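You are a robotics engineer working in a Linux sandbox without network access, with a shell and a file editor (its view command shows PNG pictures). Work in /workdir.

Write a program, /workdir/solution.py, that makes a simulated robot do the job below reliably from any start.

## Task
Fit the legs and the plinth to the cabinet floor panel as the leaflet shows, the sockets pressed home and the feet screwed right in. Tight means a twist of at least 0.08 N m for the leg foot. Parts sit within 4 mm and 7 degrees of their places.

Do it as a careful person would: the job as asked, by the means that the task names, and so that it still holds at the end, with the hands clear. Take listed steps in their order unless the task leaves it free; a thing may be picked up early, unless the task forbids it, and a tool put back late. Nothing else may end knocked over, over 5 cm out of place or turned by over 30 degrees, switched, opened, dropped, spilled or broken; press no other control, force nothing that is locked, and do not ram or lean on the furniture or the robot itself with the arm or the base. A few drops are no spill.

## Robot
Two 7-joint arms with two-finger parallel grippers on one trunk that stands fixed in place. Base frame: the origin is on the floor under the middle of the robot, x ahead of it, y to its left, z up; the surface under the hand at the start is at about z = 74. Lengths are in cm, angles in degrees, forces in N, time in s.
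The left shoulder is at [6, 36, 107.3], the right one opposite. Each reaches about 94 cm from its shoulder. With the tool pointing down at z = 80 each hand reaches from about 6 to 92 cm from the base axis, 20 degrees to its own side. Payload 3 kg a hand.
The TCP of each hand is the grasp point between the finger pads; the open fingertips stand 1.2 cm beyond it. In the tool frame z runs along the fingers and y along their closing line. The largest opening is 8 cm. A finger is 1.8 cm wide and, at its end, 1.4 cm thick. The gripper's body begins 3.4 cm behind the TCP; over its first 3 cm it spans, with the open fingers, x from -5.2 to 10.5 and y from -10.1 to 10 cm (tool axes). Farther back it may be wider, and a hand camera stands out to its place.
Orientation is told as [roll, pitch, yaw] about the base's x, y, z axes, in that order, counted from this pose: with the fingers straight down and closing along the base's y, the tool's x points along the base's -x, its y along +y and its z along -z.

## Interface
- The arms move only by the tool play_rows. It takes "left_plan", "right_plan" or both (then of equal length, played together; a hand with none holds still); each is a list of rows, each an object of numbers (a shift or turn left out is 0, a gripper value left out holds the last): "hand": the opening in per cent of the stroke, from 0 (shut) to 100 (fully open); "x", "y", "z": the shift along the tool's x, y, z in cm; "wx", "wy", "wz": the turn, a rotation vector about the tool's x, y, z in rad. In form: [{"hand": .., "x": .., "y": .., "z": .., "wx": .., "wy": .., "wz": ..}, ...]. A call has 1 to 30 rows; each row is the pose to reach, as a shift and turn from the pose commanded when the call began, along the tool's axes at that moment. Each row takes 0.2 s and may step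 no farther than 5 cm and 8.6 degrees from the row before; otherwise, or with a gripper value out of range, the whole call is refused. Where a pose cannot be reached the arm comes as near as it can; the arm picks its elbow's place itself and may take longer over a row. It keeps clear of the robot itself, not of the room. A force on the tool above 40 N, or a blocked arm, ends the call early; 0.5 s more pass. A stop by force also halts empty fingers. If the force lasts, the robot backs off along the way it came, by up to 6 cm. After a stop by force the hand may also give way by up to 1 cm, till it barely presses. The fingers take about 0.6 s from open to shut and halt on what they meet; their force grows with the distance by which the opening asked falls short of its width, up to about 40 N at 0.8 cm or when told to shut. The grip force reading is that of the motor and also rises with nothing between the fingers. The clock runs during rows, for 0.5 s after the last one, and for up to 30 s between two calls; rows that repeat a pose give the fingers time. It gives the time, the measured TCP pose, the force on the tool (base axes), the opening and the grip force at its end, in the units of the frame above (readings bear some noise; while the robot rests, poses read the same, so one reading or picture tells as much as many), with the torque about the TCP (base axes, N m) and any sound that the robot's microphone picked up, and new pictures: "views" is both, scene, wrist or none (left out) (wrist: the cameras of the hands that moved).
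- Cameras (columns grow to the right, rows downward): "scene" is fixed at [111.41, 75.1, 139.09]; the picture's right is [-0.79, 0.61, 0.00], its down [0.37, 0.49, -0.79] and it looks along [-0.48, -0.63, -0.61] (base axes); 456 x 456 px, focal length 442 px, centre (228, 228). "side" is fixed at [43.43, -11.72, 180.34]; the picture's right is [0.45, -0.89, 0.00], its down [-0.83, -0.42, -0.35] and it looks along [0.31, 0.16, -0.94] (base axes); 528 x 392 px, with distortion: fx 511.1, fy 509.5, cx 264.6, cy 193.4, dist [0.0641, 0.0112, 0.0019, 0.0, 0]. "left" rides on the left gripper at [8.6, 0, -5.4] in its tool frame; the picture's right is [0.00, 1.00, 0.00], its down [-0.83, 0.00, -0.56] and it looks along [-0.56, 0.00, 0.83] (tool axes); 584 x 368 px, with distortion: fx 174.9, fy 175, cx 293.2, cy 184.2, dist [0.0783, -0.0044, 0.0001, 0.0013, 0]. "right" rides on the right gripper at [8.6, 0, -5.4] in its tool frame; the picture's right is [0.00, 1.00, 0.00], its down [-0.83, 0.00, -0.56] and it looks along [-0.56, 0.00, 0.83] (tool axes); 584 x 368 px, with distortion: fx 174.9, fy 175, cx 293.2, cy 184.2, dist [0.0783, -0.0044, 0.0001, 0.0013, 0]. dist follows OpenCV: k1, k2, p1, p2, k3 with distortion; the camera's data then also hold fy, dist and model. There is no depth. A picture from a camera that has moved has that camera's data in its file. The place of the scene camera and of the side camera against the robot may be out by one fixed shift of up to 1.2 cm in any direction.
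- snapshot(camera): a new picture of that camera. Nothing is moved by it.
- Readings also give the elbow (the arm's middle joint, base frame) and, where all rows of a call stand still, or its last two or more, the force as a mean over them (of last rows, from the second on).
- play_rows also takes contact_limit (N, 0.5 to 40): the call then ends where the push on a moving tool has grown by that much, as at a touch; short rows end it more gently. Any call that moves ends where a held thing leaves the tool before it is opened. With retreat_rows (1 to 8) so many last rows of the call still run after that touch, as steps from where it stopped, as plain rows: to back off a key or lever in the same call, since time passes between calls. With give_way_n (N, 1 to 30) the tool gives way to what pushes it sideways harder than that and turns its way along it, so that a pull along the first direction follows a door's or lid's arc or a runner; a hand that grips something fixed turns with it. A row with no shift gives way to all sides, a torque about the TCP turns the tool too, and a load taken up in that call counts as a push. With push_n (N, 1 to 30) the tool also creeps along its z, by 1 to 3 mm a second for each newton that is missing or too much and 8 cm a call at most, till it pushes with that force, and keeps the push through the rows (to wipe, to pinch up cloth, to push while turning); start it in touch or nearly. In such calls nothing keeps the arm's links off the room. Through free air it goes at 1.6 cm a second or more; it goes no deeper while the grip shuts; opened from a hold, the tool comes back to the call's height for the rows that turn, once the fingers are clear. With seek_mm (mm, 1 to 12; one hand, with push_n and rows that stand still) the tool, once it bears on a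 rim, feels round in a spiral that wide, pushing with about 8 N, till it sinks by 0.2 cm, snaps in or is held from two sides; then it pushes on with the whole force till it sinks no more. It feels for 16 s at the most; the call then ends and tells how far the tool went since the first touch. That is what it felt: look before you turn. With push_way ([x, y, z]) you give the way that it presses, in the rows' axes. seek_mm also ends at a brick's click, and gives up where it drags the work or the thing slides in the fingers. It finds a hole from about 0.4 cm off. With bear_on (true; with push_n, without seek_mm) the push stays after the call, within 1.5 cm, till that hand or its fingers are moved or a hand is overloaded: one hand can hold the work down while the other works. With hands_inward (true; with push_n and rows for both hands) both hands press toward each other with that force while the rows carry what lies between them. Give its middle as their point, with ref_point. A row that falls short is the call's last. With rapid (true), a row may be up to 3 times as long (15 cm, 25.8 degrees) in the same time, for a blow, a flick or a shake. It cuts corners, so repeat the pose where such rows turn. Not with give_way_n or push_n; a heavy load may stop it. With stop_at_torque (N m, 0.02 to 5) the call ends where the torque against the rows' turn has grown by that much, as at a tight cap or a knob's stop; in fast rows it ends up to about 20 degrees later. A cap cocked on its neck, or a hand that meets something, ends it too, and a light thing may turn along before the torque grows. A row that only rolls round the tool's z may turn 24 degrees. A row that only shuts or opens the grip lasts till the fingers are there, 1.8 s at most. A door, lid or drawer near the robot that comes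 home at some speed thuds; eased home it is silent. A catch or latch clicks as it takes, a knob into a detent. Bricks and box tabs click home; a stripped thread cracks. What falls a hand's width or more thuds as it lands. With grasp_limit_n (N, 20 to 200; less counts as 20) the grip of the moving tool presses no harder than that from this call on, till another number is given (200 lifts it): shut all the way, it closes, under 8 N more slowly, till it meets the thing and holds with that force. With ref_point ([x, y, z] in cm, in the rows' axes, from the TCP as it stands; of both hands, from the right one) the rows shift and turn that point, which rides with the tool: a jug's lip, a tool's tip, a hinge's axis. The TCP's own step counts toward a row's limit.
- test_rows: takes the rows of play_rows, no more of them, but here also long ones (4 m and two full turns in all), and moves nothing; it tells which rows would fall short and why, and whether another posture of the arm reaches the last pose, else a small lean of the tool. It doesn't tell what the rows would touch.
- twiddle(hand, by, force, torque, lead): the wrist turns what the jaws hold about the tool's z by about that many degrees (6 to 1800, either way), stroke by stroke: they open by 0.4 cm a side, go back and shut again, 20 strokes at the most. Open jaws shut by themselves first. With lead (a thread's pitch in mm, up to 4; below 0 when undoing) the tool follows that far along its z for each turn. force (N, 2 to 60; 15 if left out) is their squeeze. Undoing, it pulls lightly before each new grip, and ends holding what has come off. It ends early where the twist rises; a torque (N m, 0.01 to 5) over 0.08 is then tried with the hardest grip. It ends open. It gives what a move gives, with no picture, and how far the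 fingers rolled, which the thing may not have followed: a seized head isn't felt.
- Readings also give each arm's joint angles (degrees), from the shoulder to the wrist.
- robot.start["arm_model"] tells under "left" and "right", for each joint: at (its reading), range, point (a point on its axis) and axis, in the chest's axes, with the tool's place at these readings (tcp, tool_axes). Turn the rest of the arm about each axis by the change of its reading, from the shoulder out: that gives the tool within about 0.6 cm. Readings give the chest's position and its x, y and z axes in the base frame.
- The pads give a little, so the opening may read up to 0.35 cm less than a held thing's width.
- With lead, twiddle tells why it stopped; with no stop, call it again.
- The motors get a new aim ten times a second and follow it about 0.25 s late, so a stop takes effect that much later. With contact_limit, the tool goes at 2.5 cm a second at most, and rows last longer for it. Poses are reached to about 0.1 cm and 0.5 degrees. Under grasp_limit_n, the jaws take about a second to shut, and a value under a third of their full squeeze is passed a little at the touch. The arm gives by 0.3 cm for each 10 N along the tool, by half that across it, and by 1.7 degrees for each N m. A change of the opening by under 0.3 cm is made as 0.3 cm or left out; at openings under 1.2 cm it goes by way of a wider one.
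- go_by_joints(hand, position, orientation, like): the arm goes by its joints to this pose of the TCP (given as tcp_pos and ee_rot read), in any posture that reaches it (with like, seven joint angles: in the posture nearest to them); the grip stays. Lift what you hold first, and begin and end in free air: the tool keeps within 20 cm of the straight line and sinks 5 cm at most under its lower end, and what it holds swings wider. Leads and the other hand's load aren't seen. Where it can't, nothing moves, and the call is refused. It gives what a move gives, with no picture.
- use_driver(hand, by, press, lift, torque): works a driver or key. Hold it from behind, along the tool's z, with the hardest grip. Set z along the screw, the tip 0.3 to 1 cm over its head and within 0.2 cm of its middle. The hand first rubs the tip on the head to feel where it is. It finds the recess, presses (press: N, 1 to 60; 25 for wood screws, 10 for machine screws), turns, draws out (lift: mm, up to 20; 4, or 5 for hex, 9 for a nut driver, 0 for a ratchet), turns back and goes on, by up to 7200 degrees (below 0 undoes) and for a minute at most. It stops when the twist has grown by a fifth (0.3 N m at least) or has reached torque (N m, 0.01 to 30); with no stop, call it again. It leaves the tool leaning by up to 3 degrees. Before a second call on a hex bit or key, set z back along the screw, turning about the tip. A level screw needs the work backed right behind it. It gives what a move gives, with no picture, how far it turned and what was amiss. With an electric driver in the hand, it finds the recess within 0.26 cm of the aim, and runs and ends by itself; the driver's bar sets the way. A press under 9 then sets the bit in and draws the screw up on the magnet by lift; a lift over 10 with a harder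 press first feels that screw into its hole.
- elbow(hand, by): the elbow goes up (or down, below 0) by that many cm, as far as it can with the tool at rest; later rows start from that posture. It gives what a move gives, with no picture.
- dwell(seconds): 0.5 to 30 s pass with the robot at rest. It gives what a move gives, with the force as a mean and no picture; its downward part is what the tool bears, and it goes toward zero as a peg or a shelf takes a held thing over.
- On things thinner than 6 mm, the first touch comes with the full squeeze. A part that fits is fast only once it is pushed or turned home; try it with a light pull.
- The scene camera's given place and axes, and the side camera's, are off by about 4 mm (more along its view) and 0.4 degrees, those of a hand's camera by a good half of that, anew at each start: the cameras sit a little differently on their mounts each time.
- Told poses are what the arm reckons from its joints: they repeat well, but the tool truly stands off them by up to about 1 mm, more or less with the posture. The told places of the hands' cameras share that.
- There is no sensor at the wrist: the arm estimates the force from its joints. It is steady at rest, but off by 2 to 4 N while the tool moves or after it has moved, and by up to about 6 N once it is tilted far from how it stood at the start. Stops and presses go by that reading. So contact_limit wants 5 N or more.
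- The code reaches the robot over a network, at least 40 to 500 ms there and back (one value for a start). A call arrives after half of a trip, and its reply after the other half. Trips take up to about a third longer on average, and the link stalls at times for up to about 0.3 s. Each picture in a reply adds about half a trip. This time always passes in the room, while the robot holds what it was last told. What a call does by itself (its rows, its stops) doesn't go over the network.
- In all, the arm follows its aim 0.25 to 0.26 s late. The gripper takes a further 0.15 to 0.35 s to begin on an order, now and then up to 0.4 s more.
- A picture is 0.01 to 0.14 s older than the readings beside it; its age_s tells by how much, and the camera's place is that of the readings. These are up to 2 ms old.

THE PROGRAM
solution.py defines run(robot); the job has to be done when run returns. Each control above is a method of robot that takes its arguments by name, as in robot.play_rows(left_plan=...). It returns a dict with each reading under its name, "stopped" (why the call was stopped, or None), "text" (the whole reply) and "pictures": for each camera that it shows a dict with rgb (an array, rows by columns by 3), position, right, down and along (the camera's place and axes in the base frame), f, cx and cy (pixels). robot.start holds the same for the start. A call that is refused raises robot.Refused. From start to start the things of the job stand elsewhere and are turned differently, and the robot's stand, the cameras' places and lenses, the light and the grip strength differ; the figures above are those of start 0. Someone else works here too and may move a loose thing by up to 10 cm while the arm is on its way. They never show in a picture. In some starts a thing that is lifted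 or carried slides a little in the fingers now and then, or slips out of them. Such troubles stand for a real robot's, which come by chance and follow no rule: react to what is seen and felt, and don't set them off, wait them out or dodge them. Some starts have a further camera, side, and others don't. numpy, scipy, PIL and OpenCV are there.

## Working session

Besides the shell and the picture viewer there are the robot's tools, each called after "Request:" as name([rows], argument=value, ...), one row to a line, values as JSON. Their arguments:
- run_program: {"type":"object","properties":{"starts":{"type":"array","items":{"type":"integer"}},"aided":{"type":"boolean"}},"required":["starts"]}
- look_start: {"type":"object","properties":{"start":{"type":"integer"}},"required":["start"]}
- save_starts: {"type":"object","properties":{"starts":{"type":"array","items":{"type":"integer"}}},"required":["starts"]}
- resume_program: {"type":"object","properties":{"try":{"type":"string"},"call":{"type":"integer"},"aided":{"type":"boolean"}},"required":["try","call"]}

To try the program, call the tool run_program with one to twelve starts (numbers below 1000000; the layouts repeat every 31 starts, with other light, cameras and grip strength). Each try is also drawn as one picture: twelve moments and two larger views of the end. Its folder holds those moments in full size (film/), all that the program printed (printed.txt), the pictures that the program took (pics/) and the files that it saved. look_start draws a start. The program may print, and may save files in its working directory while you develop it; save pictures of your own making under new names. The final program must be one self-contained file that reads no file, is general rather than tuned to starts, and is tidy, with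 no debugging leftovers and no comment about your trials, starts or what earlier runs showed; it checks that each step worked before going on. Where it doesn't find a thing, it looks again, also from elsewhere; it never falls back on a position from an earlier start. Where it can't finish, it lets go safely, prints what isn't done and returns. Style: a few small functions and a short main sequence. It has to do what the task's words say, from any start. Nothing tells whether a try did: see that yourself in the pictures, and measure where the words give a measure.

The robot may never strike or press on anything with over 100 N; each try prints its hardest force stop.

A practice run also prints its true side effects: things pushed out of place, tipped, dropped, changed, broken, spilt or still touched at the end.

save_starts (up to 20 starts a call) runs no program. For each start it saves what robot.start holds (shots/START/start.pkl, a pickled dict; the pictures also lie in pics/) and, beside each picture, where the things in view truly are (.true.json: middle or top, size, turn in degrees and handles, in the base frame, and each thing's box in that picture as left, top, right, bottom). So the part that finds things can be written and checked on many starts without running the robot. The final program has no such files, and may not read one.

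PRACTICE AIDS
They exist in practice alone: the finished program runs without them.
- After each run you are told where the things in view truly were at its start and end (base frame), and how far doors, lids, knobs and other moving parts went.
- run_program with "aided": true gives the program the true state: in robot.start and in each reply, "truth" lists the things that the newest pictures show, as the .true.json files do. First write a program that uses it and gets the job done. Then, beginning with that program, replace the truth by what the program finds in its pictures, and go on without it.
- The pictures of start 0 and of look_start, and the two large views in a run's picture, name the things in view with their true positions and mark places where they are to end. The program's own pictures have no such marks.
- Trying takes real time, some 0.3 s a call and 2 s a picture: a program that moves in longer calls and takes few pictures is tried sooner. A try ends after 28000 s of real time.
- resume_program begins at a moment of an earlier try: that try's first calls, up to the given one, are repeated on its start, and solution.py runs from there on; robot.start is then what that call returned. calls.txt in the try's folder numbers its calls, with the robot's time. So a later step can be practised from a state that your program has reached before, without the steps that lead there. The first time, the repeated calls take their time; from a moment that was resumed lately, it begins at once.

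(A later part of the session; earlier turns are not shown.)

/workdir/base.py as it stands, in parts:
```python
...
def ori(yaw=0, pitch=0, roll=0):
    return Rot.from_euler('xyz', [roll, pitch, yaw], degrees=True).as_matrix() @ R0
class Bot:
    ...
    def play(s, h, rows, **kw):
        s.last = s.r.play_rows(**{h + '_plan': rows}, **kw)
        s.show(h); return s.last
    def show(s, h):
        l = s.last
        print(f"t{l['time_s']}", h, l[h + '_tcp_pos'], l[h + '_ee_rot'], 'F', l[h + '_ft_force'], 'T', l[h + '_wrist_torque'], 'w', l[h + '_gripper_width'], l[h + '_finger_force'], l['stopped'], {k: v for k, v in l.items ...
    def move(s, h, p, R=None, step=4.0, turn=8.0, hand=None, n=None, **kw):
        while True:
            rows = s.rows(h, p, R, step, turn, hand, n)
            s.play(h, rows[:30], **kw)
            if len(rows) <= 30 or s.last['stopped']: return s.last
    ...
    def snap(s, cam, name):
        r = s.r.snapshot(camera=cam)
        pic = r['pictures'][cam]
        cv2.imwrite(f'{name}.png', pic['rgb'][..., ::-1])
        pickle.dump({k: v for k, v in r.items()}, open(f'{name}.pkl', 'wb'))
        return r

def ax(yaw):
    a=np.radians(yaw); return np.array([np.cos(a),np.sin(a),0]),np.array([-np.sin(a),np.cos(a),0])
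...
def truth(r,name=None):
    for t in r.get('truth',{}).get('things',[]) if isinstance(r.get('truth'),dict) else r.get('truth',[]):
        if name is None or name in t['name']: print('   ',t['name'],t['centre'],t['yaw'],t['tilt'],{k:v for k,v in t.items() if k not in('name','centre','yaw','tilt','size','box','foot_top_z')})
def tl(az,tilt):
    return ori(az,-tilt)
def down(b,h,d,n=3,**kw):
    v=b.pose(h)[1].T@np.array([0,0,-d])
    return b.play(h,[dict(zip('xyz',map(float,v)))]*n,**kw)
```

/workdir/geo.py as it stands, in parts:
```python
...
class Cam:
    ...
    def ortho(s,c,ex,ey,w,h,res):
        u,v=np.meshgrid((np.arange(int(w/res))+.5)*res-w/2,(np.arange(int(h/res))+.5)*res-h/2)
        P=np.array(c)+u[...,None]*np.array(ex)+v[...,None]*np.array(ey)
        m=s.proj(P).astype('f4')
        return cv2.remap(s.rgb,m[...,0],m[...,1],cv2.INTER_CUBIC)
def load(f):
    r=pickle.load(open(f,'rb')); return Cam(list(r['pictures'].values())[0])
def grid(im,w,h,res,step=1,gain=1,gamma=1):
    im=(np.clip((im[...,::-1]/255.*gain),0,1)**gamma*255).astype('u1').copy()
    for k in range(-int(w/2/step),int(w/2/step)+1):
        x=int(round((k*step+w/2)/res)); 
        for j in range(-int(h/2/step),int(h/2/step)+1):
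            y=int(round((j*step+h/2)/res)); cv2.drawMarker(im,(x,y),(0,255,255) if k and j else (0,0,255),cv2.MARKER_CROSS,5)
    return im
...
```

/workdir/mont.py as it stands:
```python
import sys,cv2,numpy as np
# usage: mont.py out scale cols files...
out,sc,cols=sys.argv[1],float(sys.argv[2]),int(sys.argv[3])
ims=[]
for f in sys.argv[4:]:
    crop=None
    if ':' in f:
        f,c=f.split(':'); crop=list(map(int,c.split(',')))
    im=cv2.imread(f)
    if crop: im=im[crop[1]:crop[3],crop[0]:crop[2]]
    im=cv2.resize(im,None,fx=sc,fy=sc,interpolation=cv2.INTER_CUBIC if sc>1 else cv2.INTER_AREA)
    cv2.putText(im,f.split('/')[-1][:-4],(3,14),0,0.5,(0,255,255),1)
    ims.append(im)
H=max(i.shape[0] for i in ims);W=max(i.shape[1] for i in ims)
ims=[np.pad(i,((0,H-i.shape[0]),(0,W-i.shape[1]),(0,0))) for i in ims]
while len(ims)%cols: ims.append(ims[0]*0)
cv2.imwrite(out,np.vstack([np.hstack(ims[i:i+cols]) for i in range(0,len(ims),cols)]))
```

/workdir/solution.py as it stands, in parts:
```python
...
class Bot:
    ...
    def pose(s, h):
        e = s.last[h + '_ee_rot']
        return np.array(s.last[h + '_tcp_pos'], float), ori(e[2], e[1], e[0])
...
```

View /workdir/v/a.png

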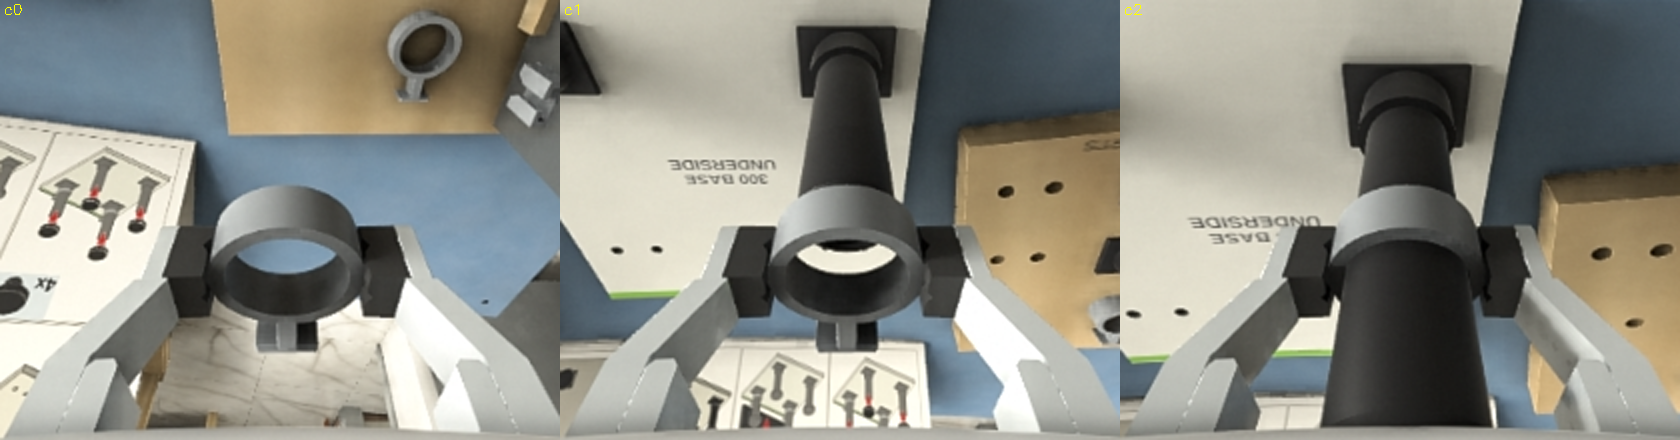

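```bash
cd /workdir; tail -2 runs/009_start0/calls.txt; sed -i "s/if 'joints allow' not in k and/if 'joints allow' not in k and 'stops so' not in k and/" base.py
cat > e8.py <<'E'
def run(robot):
    b = Bot(robot)
    down(b,'left',-0.5)
    b.play('left',[{'hand':56}]*4)
    truth(b.snap('left','c0'),'clip')
    b.move('left',[57.1,18.6,92],ori(0),hand=100)
    truth(b.snap('left','c1'),'clip')
    # how the body is shaped: touch the tube top with the tilted hand
    for az,t in [(0,30),(0,45),(0,60)]:
        b.move('left',[57.1,18.6,92],tl(az,t))
        b.move('left',[57.1,18.6,80.5],tl(az,t),step=1,contact_limit=6)
        b.move('left',[57.1,18.6,92],tl(az,t))
    b.snap('side','s')
E
cat base.py e8.py > solution.py
```

```text
204 440.5 s play_rows
205 440.8 s snapshot
```

Request:
resume_program(try="009_start0", call=204, aided=true)

```text
start 0: the program ran to its end; ended at 465 s after 15 calls; force stops 1, the hardest at 40 N; side effects: none; picture: runs/010_start0/film.png
truly, at the start (base frame, cm): cabinet floor panel middle [69.9, 10.8, 74.9], turned -86.0 degrees; leg tube middle [86.5, -13.9, 80.2], turned -100.0 degrees; leg tube middle [85.4, -19.8, 80.2], turned -100.0 degrees; leg tube middle [84.3, -25.7, 80.2], turned -100.0 degrees; leg tube middle [83.2, -31.6, 80.2], turned -100.0 degrees; plinth clip middle [81.3, 44.1, 77.1], turned -80.0 degrees; plinth clip middle [82.9, 35.3, 77.1], turned -80.0 degrees; plinth middle [72.7, 49.7, 83.6], turned 10.0 degrees; leg socket middle [64.7, 41.1, 77.1], turned -80.0 degrees; leg foot middle [67.5, -14.5, 76.1], turned -100.0 degrees; leg socket middle [66.3, 32.2, 77.1], turned -80.0 degrees; leg foot middle [68.9, -35.0, 75.8], turned -85.0 degrees; leg socket middle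 [72.5, 42.5, 77.1], turned -80.0 degrees; leg foot middle [76.4, -16.1, 76.1], turned -100.0 degrees; leg socket middle [74.2, 33.7, 77.1], turned -80.0 degrees; leg foot middle [65.7, -24.3, 76.1], turned -123.0 degrees
truly, at the end (base frame, cm): cabinet floor panel middle [67.1, 10.2, 74.9], turned -88.0 degrees; leg tube middle [57.7, 1.1, 82.0], turned -90.0 degrees; leg tube middle [57.1, 18.7, 82.0], turned -88.0 degrees; leg tube middle [84.3, -25.7, 80.2], turned -101.0 degrees; leg tube middle [83.2, -31.6, 80.2], turned -100.0 degrees; plinth clip middle [81.3, 44.1, 77.1], turned -80.0 degrees; plinth clip middle [58.0, 18.7, 79.1], turned -87.0 degrees; plinth middle [72.7, 49.7, 83.6], turned 10.0 degrees; leg socket middle [64.7, 41.1, 77.1], turned -80.0 degrees; leg foot middle [57.7, 1.1, 87.4], turned -103.0 degrees; leg socket middle [57.1, 18.6, 76.6], turned -88.0 degrees; leg foot middle [68.9, -35.0, 75.8], turned -85.0 degrees; leg socket middle [72.5, 42.5, 77.1], turned -80.0 degrees; leg foot middle [76.4, -16.1, 76.1], turned -100.0 degrees; leg socket middle [57.7, 1.1, 76.6], turned -88.0 degrees; leg foot middle [65.7, -24.3, 76.1], turned -123.0 degrees
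t441.9 left [57.23, 18.64, 84.52] [0.0, -0.1, 2.3] F [0.1, 0.4, 0.2] T [-0.09, -0.03, 0.11] w 4.03 40.0 None {}
t443.9 left [57.23, 18.63, 84.53] [0.0, -0.1, 1.9] F [-0.1, -0.8, 0.6] T [-0.03, 0.0, 0.08] w 4.51 0.2 None {}
    plinth clip [81.3, 44.1, 77.1] -80.0 0 {}
    plinth clip [58.0, 18.7, 79.1] -87.0 0 {}
t446.0 left [57.04, 18.56, 92.02] [0.0, -0.3, 0.1] F [0.4, 0.4, 1.1] T [0.0, -0.01, 0.0] w 7.99 0.0 None {}
    plinth clip [81.3, 44.1, 77.1] -80.0 0 {}
    plinth clip [58.0, 18.7, 79.1] -87.0 0 {}
t448.0 left [57.13, 18.57, 92.03] [-0.3, -30.0, 0.1] F [0.9, 0.3, -1.4] T [-0.05, 0.11, 0.17] w 7.99 0.1 None {}
t452.1 left [57.09, 18.72, 84.72] [-0.3, -29.8, 0.2] F [0.9, 0.6, 0.7] T [-0.09, 0.19, 0.13] w 7.99 0.2 stopped in row 9 (left hand): the force on the tool changed by as much as was asked; the commanded pose now lies on the row's line, as far along as the tool got {}
t453.4 left [57.1, 18.51, 91.94] [0.2, -30.1, -0.1] F [2.1, 1.4, -0.7] T [-0.13, 0.14, 0.08] w 7.99 0.1 None {}
t456.3 left [57.11, 18.65, 92.06] [-0.1, -44.8, 0.2] F [0.6, 0.7, 0.3] T [0.0, 0.01, 0.25] w 7.99 0.0 None {}
t460.0 left [57.06, 18.54, 85.26] [0.0, -44.9, 0.1] F [0.0, 0.8, -0.5] T [-0.07, 0.03, 0.21] w 7.99 0.0 None {'left hand out of reach, approached as far as the arm can': 'row 8 (row 8: joint 6 at its end (1 is at the shoulder); short by 0.9 cm and 0.0 degrees)'}
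t461.2 left [57.13, 18.64, 91.98] [0.6, -45.1, -0.6] F [0.5, -0.5, -0.5] T [0.06, 0.1, 0.2] w 7.99 0.1 None {}
t462.4 left [57.15, 18.52, 92.17] [0.4, -51.6, -0.3] F [0.3, 0.4, -1.8] T [-0.13, -0.1, 0.23] w 7.99 0.1 None {'left hand out of reach, approached as far as the arm can': 'row 2 (row 2: joint 6 at its end (1 is at the shoulder); short by 0.1 cm and 8.0 degrees)'}
t463.4 left [57.08, 18.48, 92.0] [0.4, -51.6, 0.2] F [0.7, -0.2, -1.8] T [-0.04, -0.06, 0.28] w 7.99 0.0 None {'left hand out of reach, approached as far as the arm can': 'row 1 (row 1: joint 6 at its end (1 is at the shoulder); short by 0.9 cm and 1.0 degrees)'}
t464.3 left [57.08, 18.48, 92.0] [0.4, -51.6, 0.1] F [1.0, 0.4, -1.6] T [-0.07, 0.0, 0.22] w 7.99 0.1 None {'left hand out of reach, approached as far as the arm can': 'row 1 (row 1: joint 6 at its end (1 is at the shoulder); short by 0.1 cm and 4.0 degrees)'}
```

```bash
cd /workdir
cat > t5.py <<'E'
from geo import *
import glob
from scipy.optimize import least_squares
# leaflet pose + reach figures
ims=[]
for s in range(31):
    st=pickle.load(open(f'shots/{s}/start.pkl','rb'))
    t=[t for f in glob.glob(f'shots/{s}/pics/*.true.json') for t in json.load(open(f))['things'] if 'panel' in t['name']][0]
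    ex,ey=ax(t['yaw']+90); c=np.array(t['centre'])-4.5*ex
    FR=c+7.6*ex-8.8*ey; FL=c+7.6*ex+8.8*ey; PL=c+12.3*ex; RL=c-9.6*ex+8.8*ey
    d=lambda p,y:round(float(np.hypot(p[0]-6,p[1]-y)),1)
    print(s,'FR l/r',d(FR,36),d(FR,-36),'FL',d(FL,36),d(FL,-36),'PL',d(PL,36),'RL',d(RL,-36),'rear x',round(RL[0],1),end=' | ' if s%2==0 else '\n')
    k='left' if s!=17 else 'right'
    ims.append(grid(Cam(st['pictures'][k]).ortho([90,10,74],[0,-1,0],[-1,0,0],80,24,0.2),80,24,.2,5))
ims.append(ims[0]*0)
cv2.imwrite('v/a.png',np.vstack([np.hstack(ims[i:i+4]) for i in range(0,32,4)]))
E
python3 t5.py
```

```text
0 FR l/r 75.6 77.7 FL 68.3 86.7 PL 75.8 RL 73.5 rear x 55.2 | 1 FR l/r 77.9 81.7 FL 72.5 91.6 PL 79.2 RL 79.0 rear x 59.9
2 FR l/r 77.1 78.9 FL 71.1 88.7 PL 78.1 RL 76.1 rear x 58.0 | 3 FR l/r 78.4 80.4 FL 72.5 90.1 PL 79.4 RL 77.3 rear x 59.5
4 FR l/r 78.6 77.0 FL 71.5 86.1 PL 78.9 RL 72.9 rear x 57.4 | 5 FR l/r 75.8 80.4 FL 71.3 91.3 PL 77.6 RL 79.5 rear x 58.9
6 FR l/r 79.9 81.0 FL 72.5 89.2 PL 80.1 RL 75.3 rear x 59.3 | 7 FR l/r 77.9 77.7 FL 71.7 87.4 PL 78.8 RL 74.7 rear x 58.1
8 FR l/r 76.1 74.3 FL 69.6 84.3 PL 76.8 RL 71.9 rear x 55.4 | 9 FR l/r 79.7 78.2 FL 74.3 88.3 PL 81.0 RL 76.0 rear x 60.3
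10 FR l/r 77.9 78.5 FL 72.2 88.5 PL 79.1 RL 76.1 rear x 58.8 | 11 FR l/r 80.1 78.6 FL 73.1 87.5 PL 80.5 RL 74.1 rear x 59.1
12 FR l/r 77.4 75.9 FL 71.8 86.3 PL 78.6 RL 74.2 rear x 57.7 | 13 FR l/r 76.7 81.2 FL 73.3 92.7 PL 79.1 RL 81.5 rear x 60.9
14 FR l/r 75.7 74.8 FL 69.7 85.2 PL 76.6 RL 73.1 rear x 55.8 | 15 FR l/r 80.1 79.3 FL 73.6 88.6 PL 80.8 RL 75.5 rear x 59.9
16 FR l/r 77.9 81.7 FL 72.5 91.6 PL 79.2 RL 79.0 rear x 59.9 | 17 FR l/r 77.8 77.2 FL 70.6 86.2 PL 78.0 RL 73.0 rear x 56.8
18 FR l/r 78.4 77.0 FL 70.8 85.6 PL 78.4 RL 72.1 rear x 56.8 | 19 FR l/r 78.2 78.1 FL 75.1 90.1 PL 80.8 RL 79.5 rear x 61.8
20 FR l/r 78.3 80.1 FL 70.6 88.3 PL 78.3 RL 74.4 rear x 57.6 | 21 FR l/r 77.5 77.7 FL 72.6 88.5 PL 79.1 RL 76.7 rear x 59.1
22 FR l/r 77.2 80.0 FL 71.5 89.9 PL 78.3 RL 77.3 rear x 58.6 | 23 FR l/r 79.8 79.2 FL 73.4 88.5 PL 80.5 RL 75.4 rear x 59.7
24 FR l/r 76.5 81.4 FL 70.7 91.2 PL 77.6 RL 78.4 rear x 58.3 | 25 FR l/r 71.9 80.1 FL 67.2 91.1 PL 73.6 RL 79.4 rear x 55.3
26 FR l/r 74.2 83.5 FL 70.3 94.6 PL 76.3 RL 82.9 rear x 58.7 | 27 FR l/r 78.1 76.5 FL 71.0 85.6 PL 78.4 RL 72.4 rear x 56.8
28 FR l/r 80.1 79.3 FL 73.6 88.6 PL 80.8 RL 75.5 rear x 59.9 | 29 FR l/r 74.4 80.0 FL 71.9 92.5 PL 77.3 RL 82.2 rear x 59.9
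30 FR l/r 75.6 75.9 FL 69.0 85.7 PL 76.2 RL 73.1 rear x 55.4 | 
```

View /workdir/v/a.png

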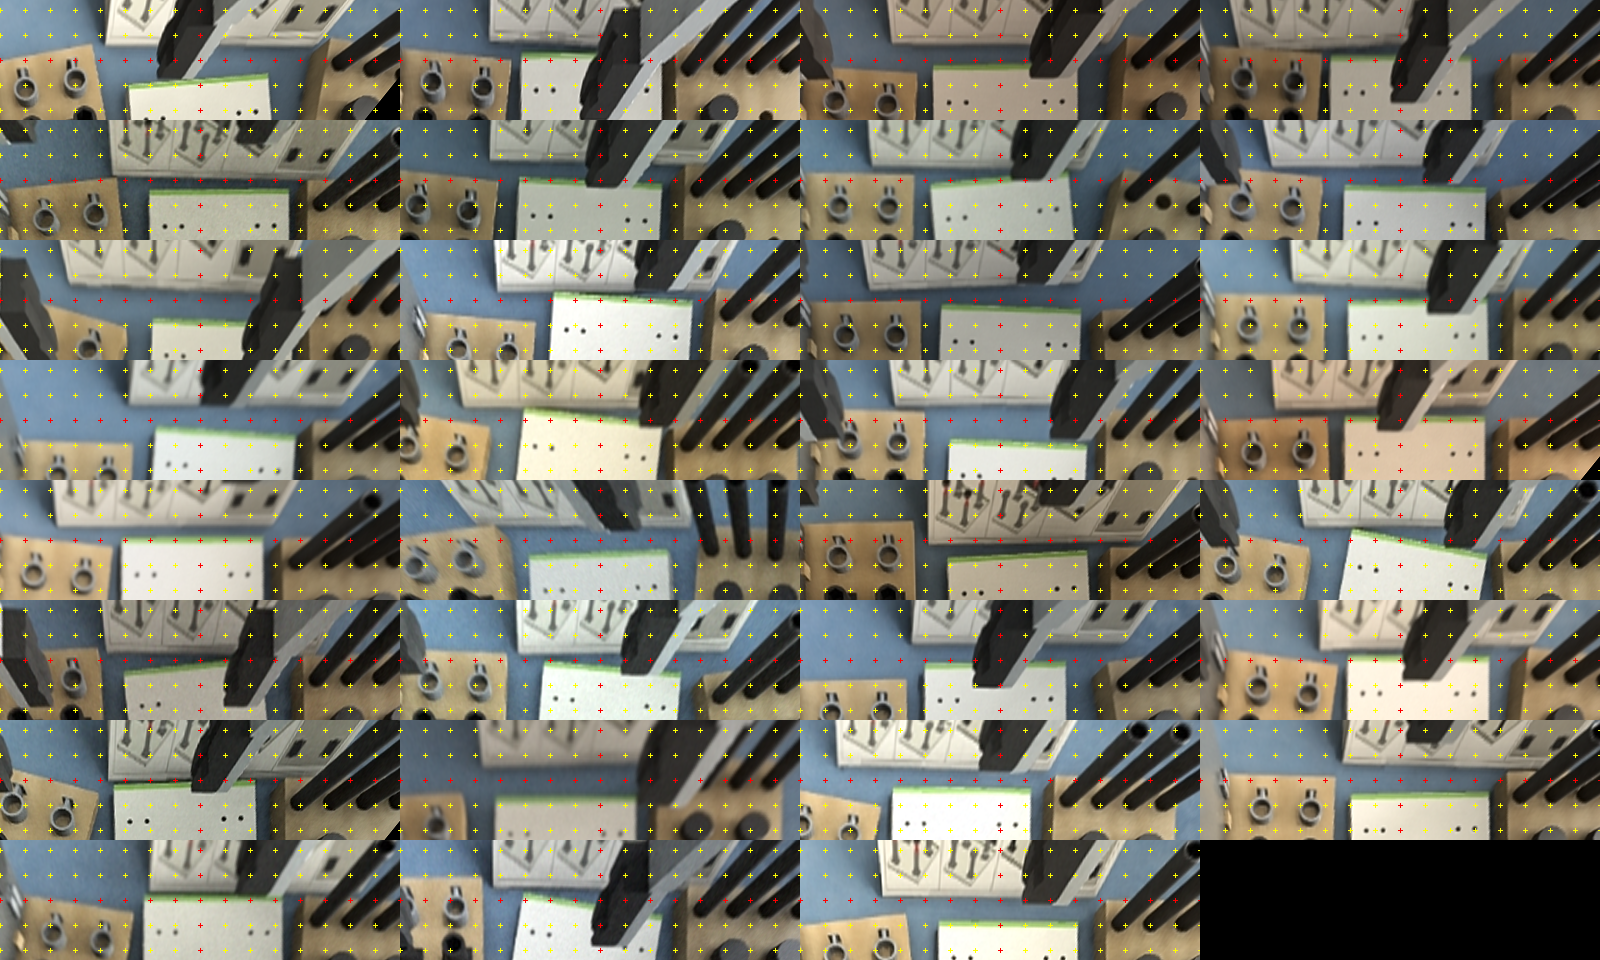

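```bash
cd /workdir; df -h . | tail -1; cat > q.py <<'E'
import numpy as np, cv2, pickle
from scipy.spatial.transform import Rotation as Rot
from numpy.linalg import inv, norm
UP=np.array([0,0,1.]); DOWN=np.diag([-1.,1,-1,1])
def frame(at=(0,0,0),yaw=0,pitch=0,roll=0):
    T=np.eye(4); T[:3,:3]=Rot.from_euler('ZXY',[yaw,roll,pitch],degrees=True).as_matrix(); T[:3,3]=at; return T
def tool(at,yaw=0,tilt=0): return frame(at,yaw,-tilt)@DOWN
def raised(T,h):
    T=T.copy(); T[2,3]+=h; return T
def row(A,B):
    D=inv(A)@B
    return dict(zip(['x','y','z','wx','wy','wz'],map(float,np.r_[D[:3,3],Rot.from_matrix(D[:3,:3]).as_rotvec()])))
LOG=[]
class Arm:
    def __init__(s,robot,name):
        s.r=robot; s.name=name; s.side=1 if name=='left' else -1; s.read(robot.start); s.aim=s.pose.copy()
    def read(s,r):
        s.last=r; g=lambda k:r[s.name+'_'+k]
        s.pose=np.eye(4); s.pose[:3,:3]=Rot.from_euler('xyz',g('ee_rot'),degrees=True).as_matrix()@DOWN[:3,:3]; s.pose[:3,3]=g('tcp_pos')
        s.force=np.array(g('ft_force')); s.width=g('gripper_width'); s.stopped=r['stopped']
        s.short=any('out of reach' in k for k in r)
    def show(s,tag=''):
        l=s.last;h=s.name
        print(f"t{l['time_s']}",tag,h[0],l[h+'_tcp_pos'],l[h+'_ee_rot'],'F',l[h+'_ft_force'],'T',l[h+'_wrist_torque'],'w',s.width,l['stopped'] or '',{k:v for k,v in l.items() if 'joints allow' not in k and 'stops so' not in k and not k.startswith(('left_','right_','chest','time_s','text','pictures','stopped','truth'))} or '')
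    def play(s,poses,width=None,**kw):
        rows=[row(s.aim,T) for T in poses]
        if width is not None:
            for r in rows: r['hand']=float(np.clip(width/8*100,0,100))
        s.read(s.r.play_rows(**{s.name+'_plan':rows},**kw))
        s.aim=s.pose.copy() if s.stopped or s.short or 'push_n' in kw else poses[-1]
        if s.stopped or s.short or 'heard' in s.last: s.show('!')
        return not(s.stopped or s.short)
    def six(s,T):
        a=Rot.from_matrix((T@DOWN)[:3,:3]).as_euler('ZXY',degrees=True)
        mid=-45*s.side; a[0]=(a[0]-mid+180)%360-180+mid
        return np.r_[T[:3,3],a[0],a[2],a[1]]
    def path(s,goals,step=4.5):
        out=[];a=s.six(s.aim)
        for G in goals:
            b=s.six(G); n=max(1,int(np.ceil(max(norm((b-a)[:3])/step,np.abs((b-a)[3:]).sum()/8))))
            out+=[frame(v[:3],*v[3:])@DOWN for v in np.linspace(a,b,n+1)[1:]]; a=b
        return out
    def go(s,*goals,step=4.5,**kw):
        P=s.path(goals,step)
        return all(s.play(P[i:i+21],**kw) for i in range(0,len(P),21))
    def grip(s,w): return s.play([s.aim]*2,width=w)
    def snap(s,tag,cam=None):
        r=s.r.snapshot(camera=cam or s.name); p=dict(r['pictures'][cam or s.name])
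        p['rgb']=cv2.imencode('.png',p['rgb'])[1]
        LOG.append(dict(tag=tag,hand=s.name,pic=p,pose=s.pose.copy(),width=s.width,truth=r.get('truth')))
        pickle.dump(LOG[-1],open(f'v{len(LOG):03d}_{tag}.pkl','wb'))
        t=r.get('truth'); return t['things'] if isinstance(t,dict) else t
    def park(s): return s.go(raised(s.aim,max(0,101-s.aim[2,3])),tool([50,46*s.side,103]))
E
cat > e9.py <<'E'
def near(things,name,p):
    c=[t for t in things if t['name']==name]
    return min(c,key=lambda t:norm(np.array(t['centre'])-p)) if c else None
def run(robot):
    L,R=Arm(robot,'left'),Arm(robot,'right')
    L.park(); R.park()
    seen=[]
    for A,views in ((L,[([60,40,100],0),([72,54,101],-70),([72,30,100],75)]),(R,[([60,-22,100],0),([72,-36,100],70),([72,-10,100],-75)])):
        for p,y in views:
            A.go(tool(p,y)); seen+=A.snap('tray')
        P=np.array(near(seen,'cabinet floor panel',[70,10,75])['centre']); s=A.side
        for d,y in (([-4,0,21],0),([-4,2*s,17],75*s),([-4,2*s,17],-80*s),([-7,0,17],-160*s)):
            if y==-80*s: A.go(tool(P+[-4,0,21],0))
            A.go(tool(P+d,y)); seen+=A.snap('panel')
        A.park()
    things=[]
    for t in seen:
        things=[u for u in things if norm(np.array(u['centre'])-t['centre'])>1]+[t]
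    print('seen',len(things))
    pl=near(things,'plinth',P)
    for name,A,dz,w in (('leg socket',L,1.15,5.4),('leg tube',R,4.4,4.4),('plinth clip',L,.7,7),('leg foot',R,1.7,6.8),('plinth',L,5.5,4)):
        for t in [t for t in things if t['name']==name]:
            if t['tilt']>10: 
                A.go(tool(np.r_[t['centre'][:2],100]),tool(np.array(t['centre'])+[0,0,8])); A.snap('lying'); A.go(raised(A.aim,16)); continue
            for k in range(2):
                c=np.array(t['centre'])
                yaw,tilt={'leg socket':(pl['yaw']+90,0),'plinth clip':(pl['yaw']+90,0),'leg tube':(t['yaw']+90 if abs(t['yaw']+90)<15 else 0,25),'leg foot':(0,0),'plinth':(t['yaw'],0)}[name]
                G=tool(c+[0,0,dz],yaw,tilt)
                A.go(raised(A.aim,max(0,99-A.aim[2,3])),raised(G,99-G[2,3]),raised(G,5),width=w)
                u=near(A.snap('hover'),name,c)
                if u is None or norm(np.array(u['centre'])-c)<.3: break
                print('MOVED',name,t['centre'],'->',u['centre'],u['yaw'],u['tilt'],'at',A.last['time_s']); t=u
            if u is None or u['tilt']>10: continue
            A.go(raised(G,1),step=2); A.go(G,step=.5,contact_limit=8)
            A.grip(0); u=near(A.snap('gripped'),name,c); rel0=(inv(A.pose)@np.r_[u['centre'],1])[:3]
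            top=raised(G,(105 if name=='plinth' else 101)-G[2,3]); mid=top.copy(); mid[:2,3]=[62,10+8*A.side]
            ok=A.go(raised(G,3),step=1) and A.go(top,mid,top,raised(G,5))
            v=near(A.snap('carried'),name,A.pose[:3,3])
            rel=(inv(A.pose)@np.r_[v['centre'],1])[:3] if v else np.ones(3)*99
            if not ok or norm(rel-rel0)>.2 or v['tilt']>u['tilt']+2 or abs(v['yaw']-u['yaw'])>2:
                print('SLIP',name,'ok',ok,np.round(rel-rel0,2),u['yaw'],u['tilt'],'->',v,'w',A.width,'at',A.last['time_s'])
                for cam in ('scene',): print([(x['centre'],x['yaw'],x['tilt']) for x in A.snap('slip',cam) if x['name']==name])
            if ok and A.width>1:
                A.go(raised(G,2.6),step=2); A.go(G,step=.5,contact_limit=6)
            A.grip(w); A.go(raised(A.aim,max(5,99-A.aim[2,3])))
        A.park()
E
cat q.py e9.py > solution.py
```

```text
/dev/vda        252G  1.6G   80G   2% /
```

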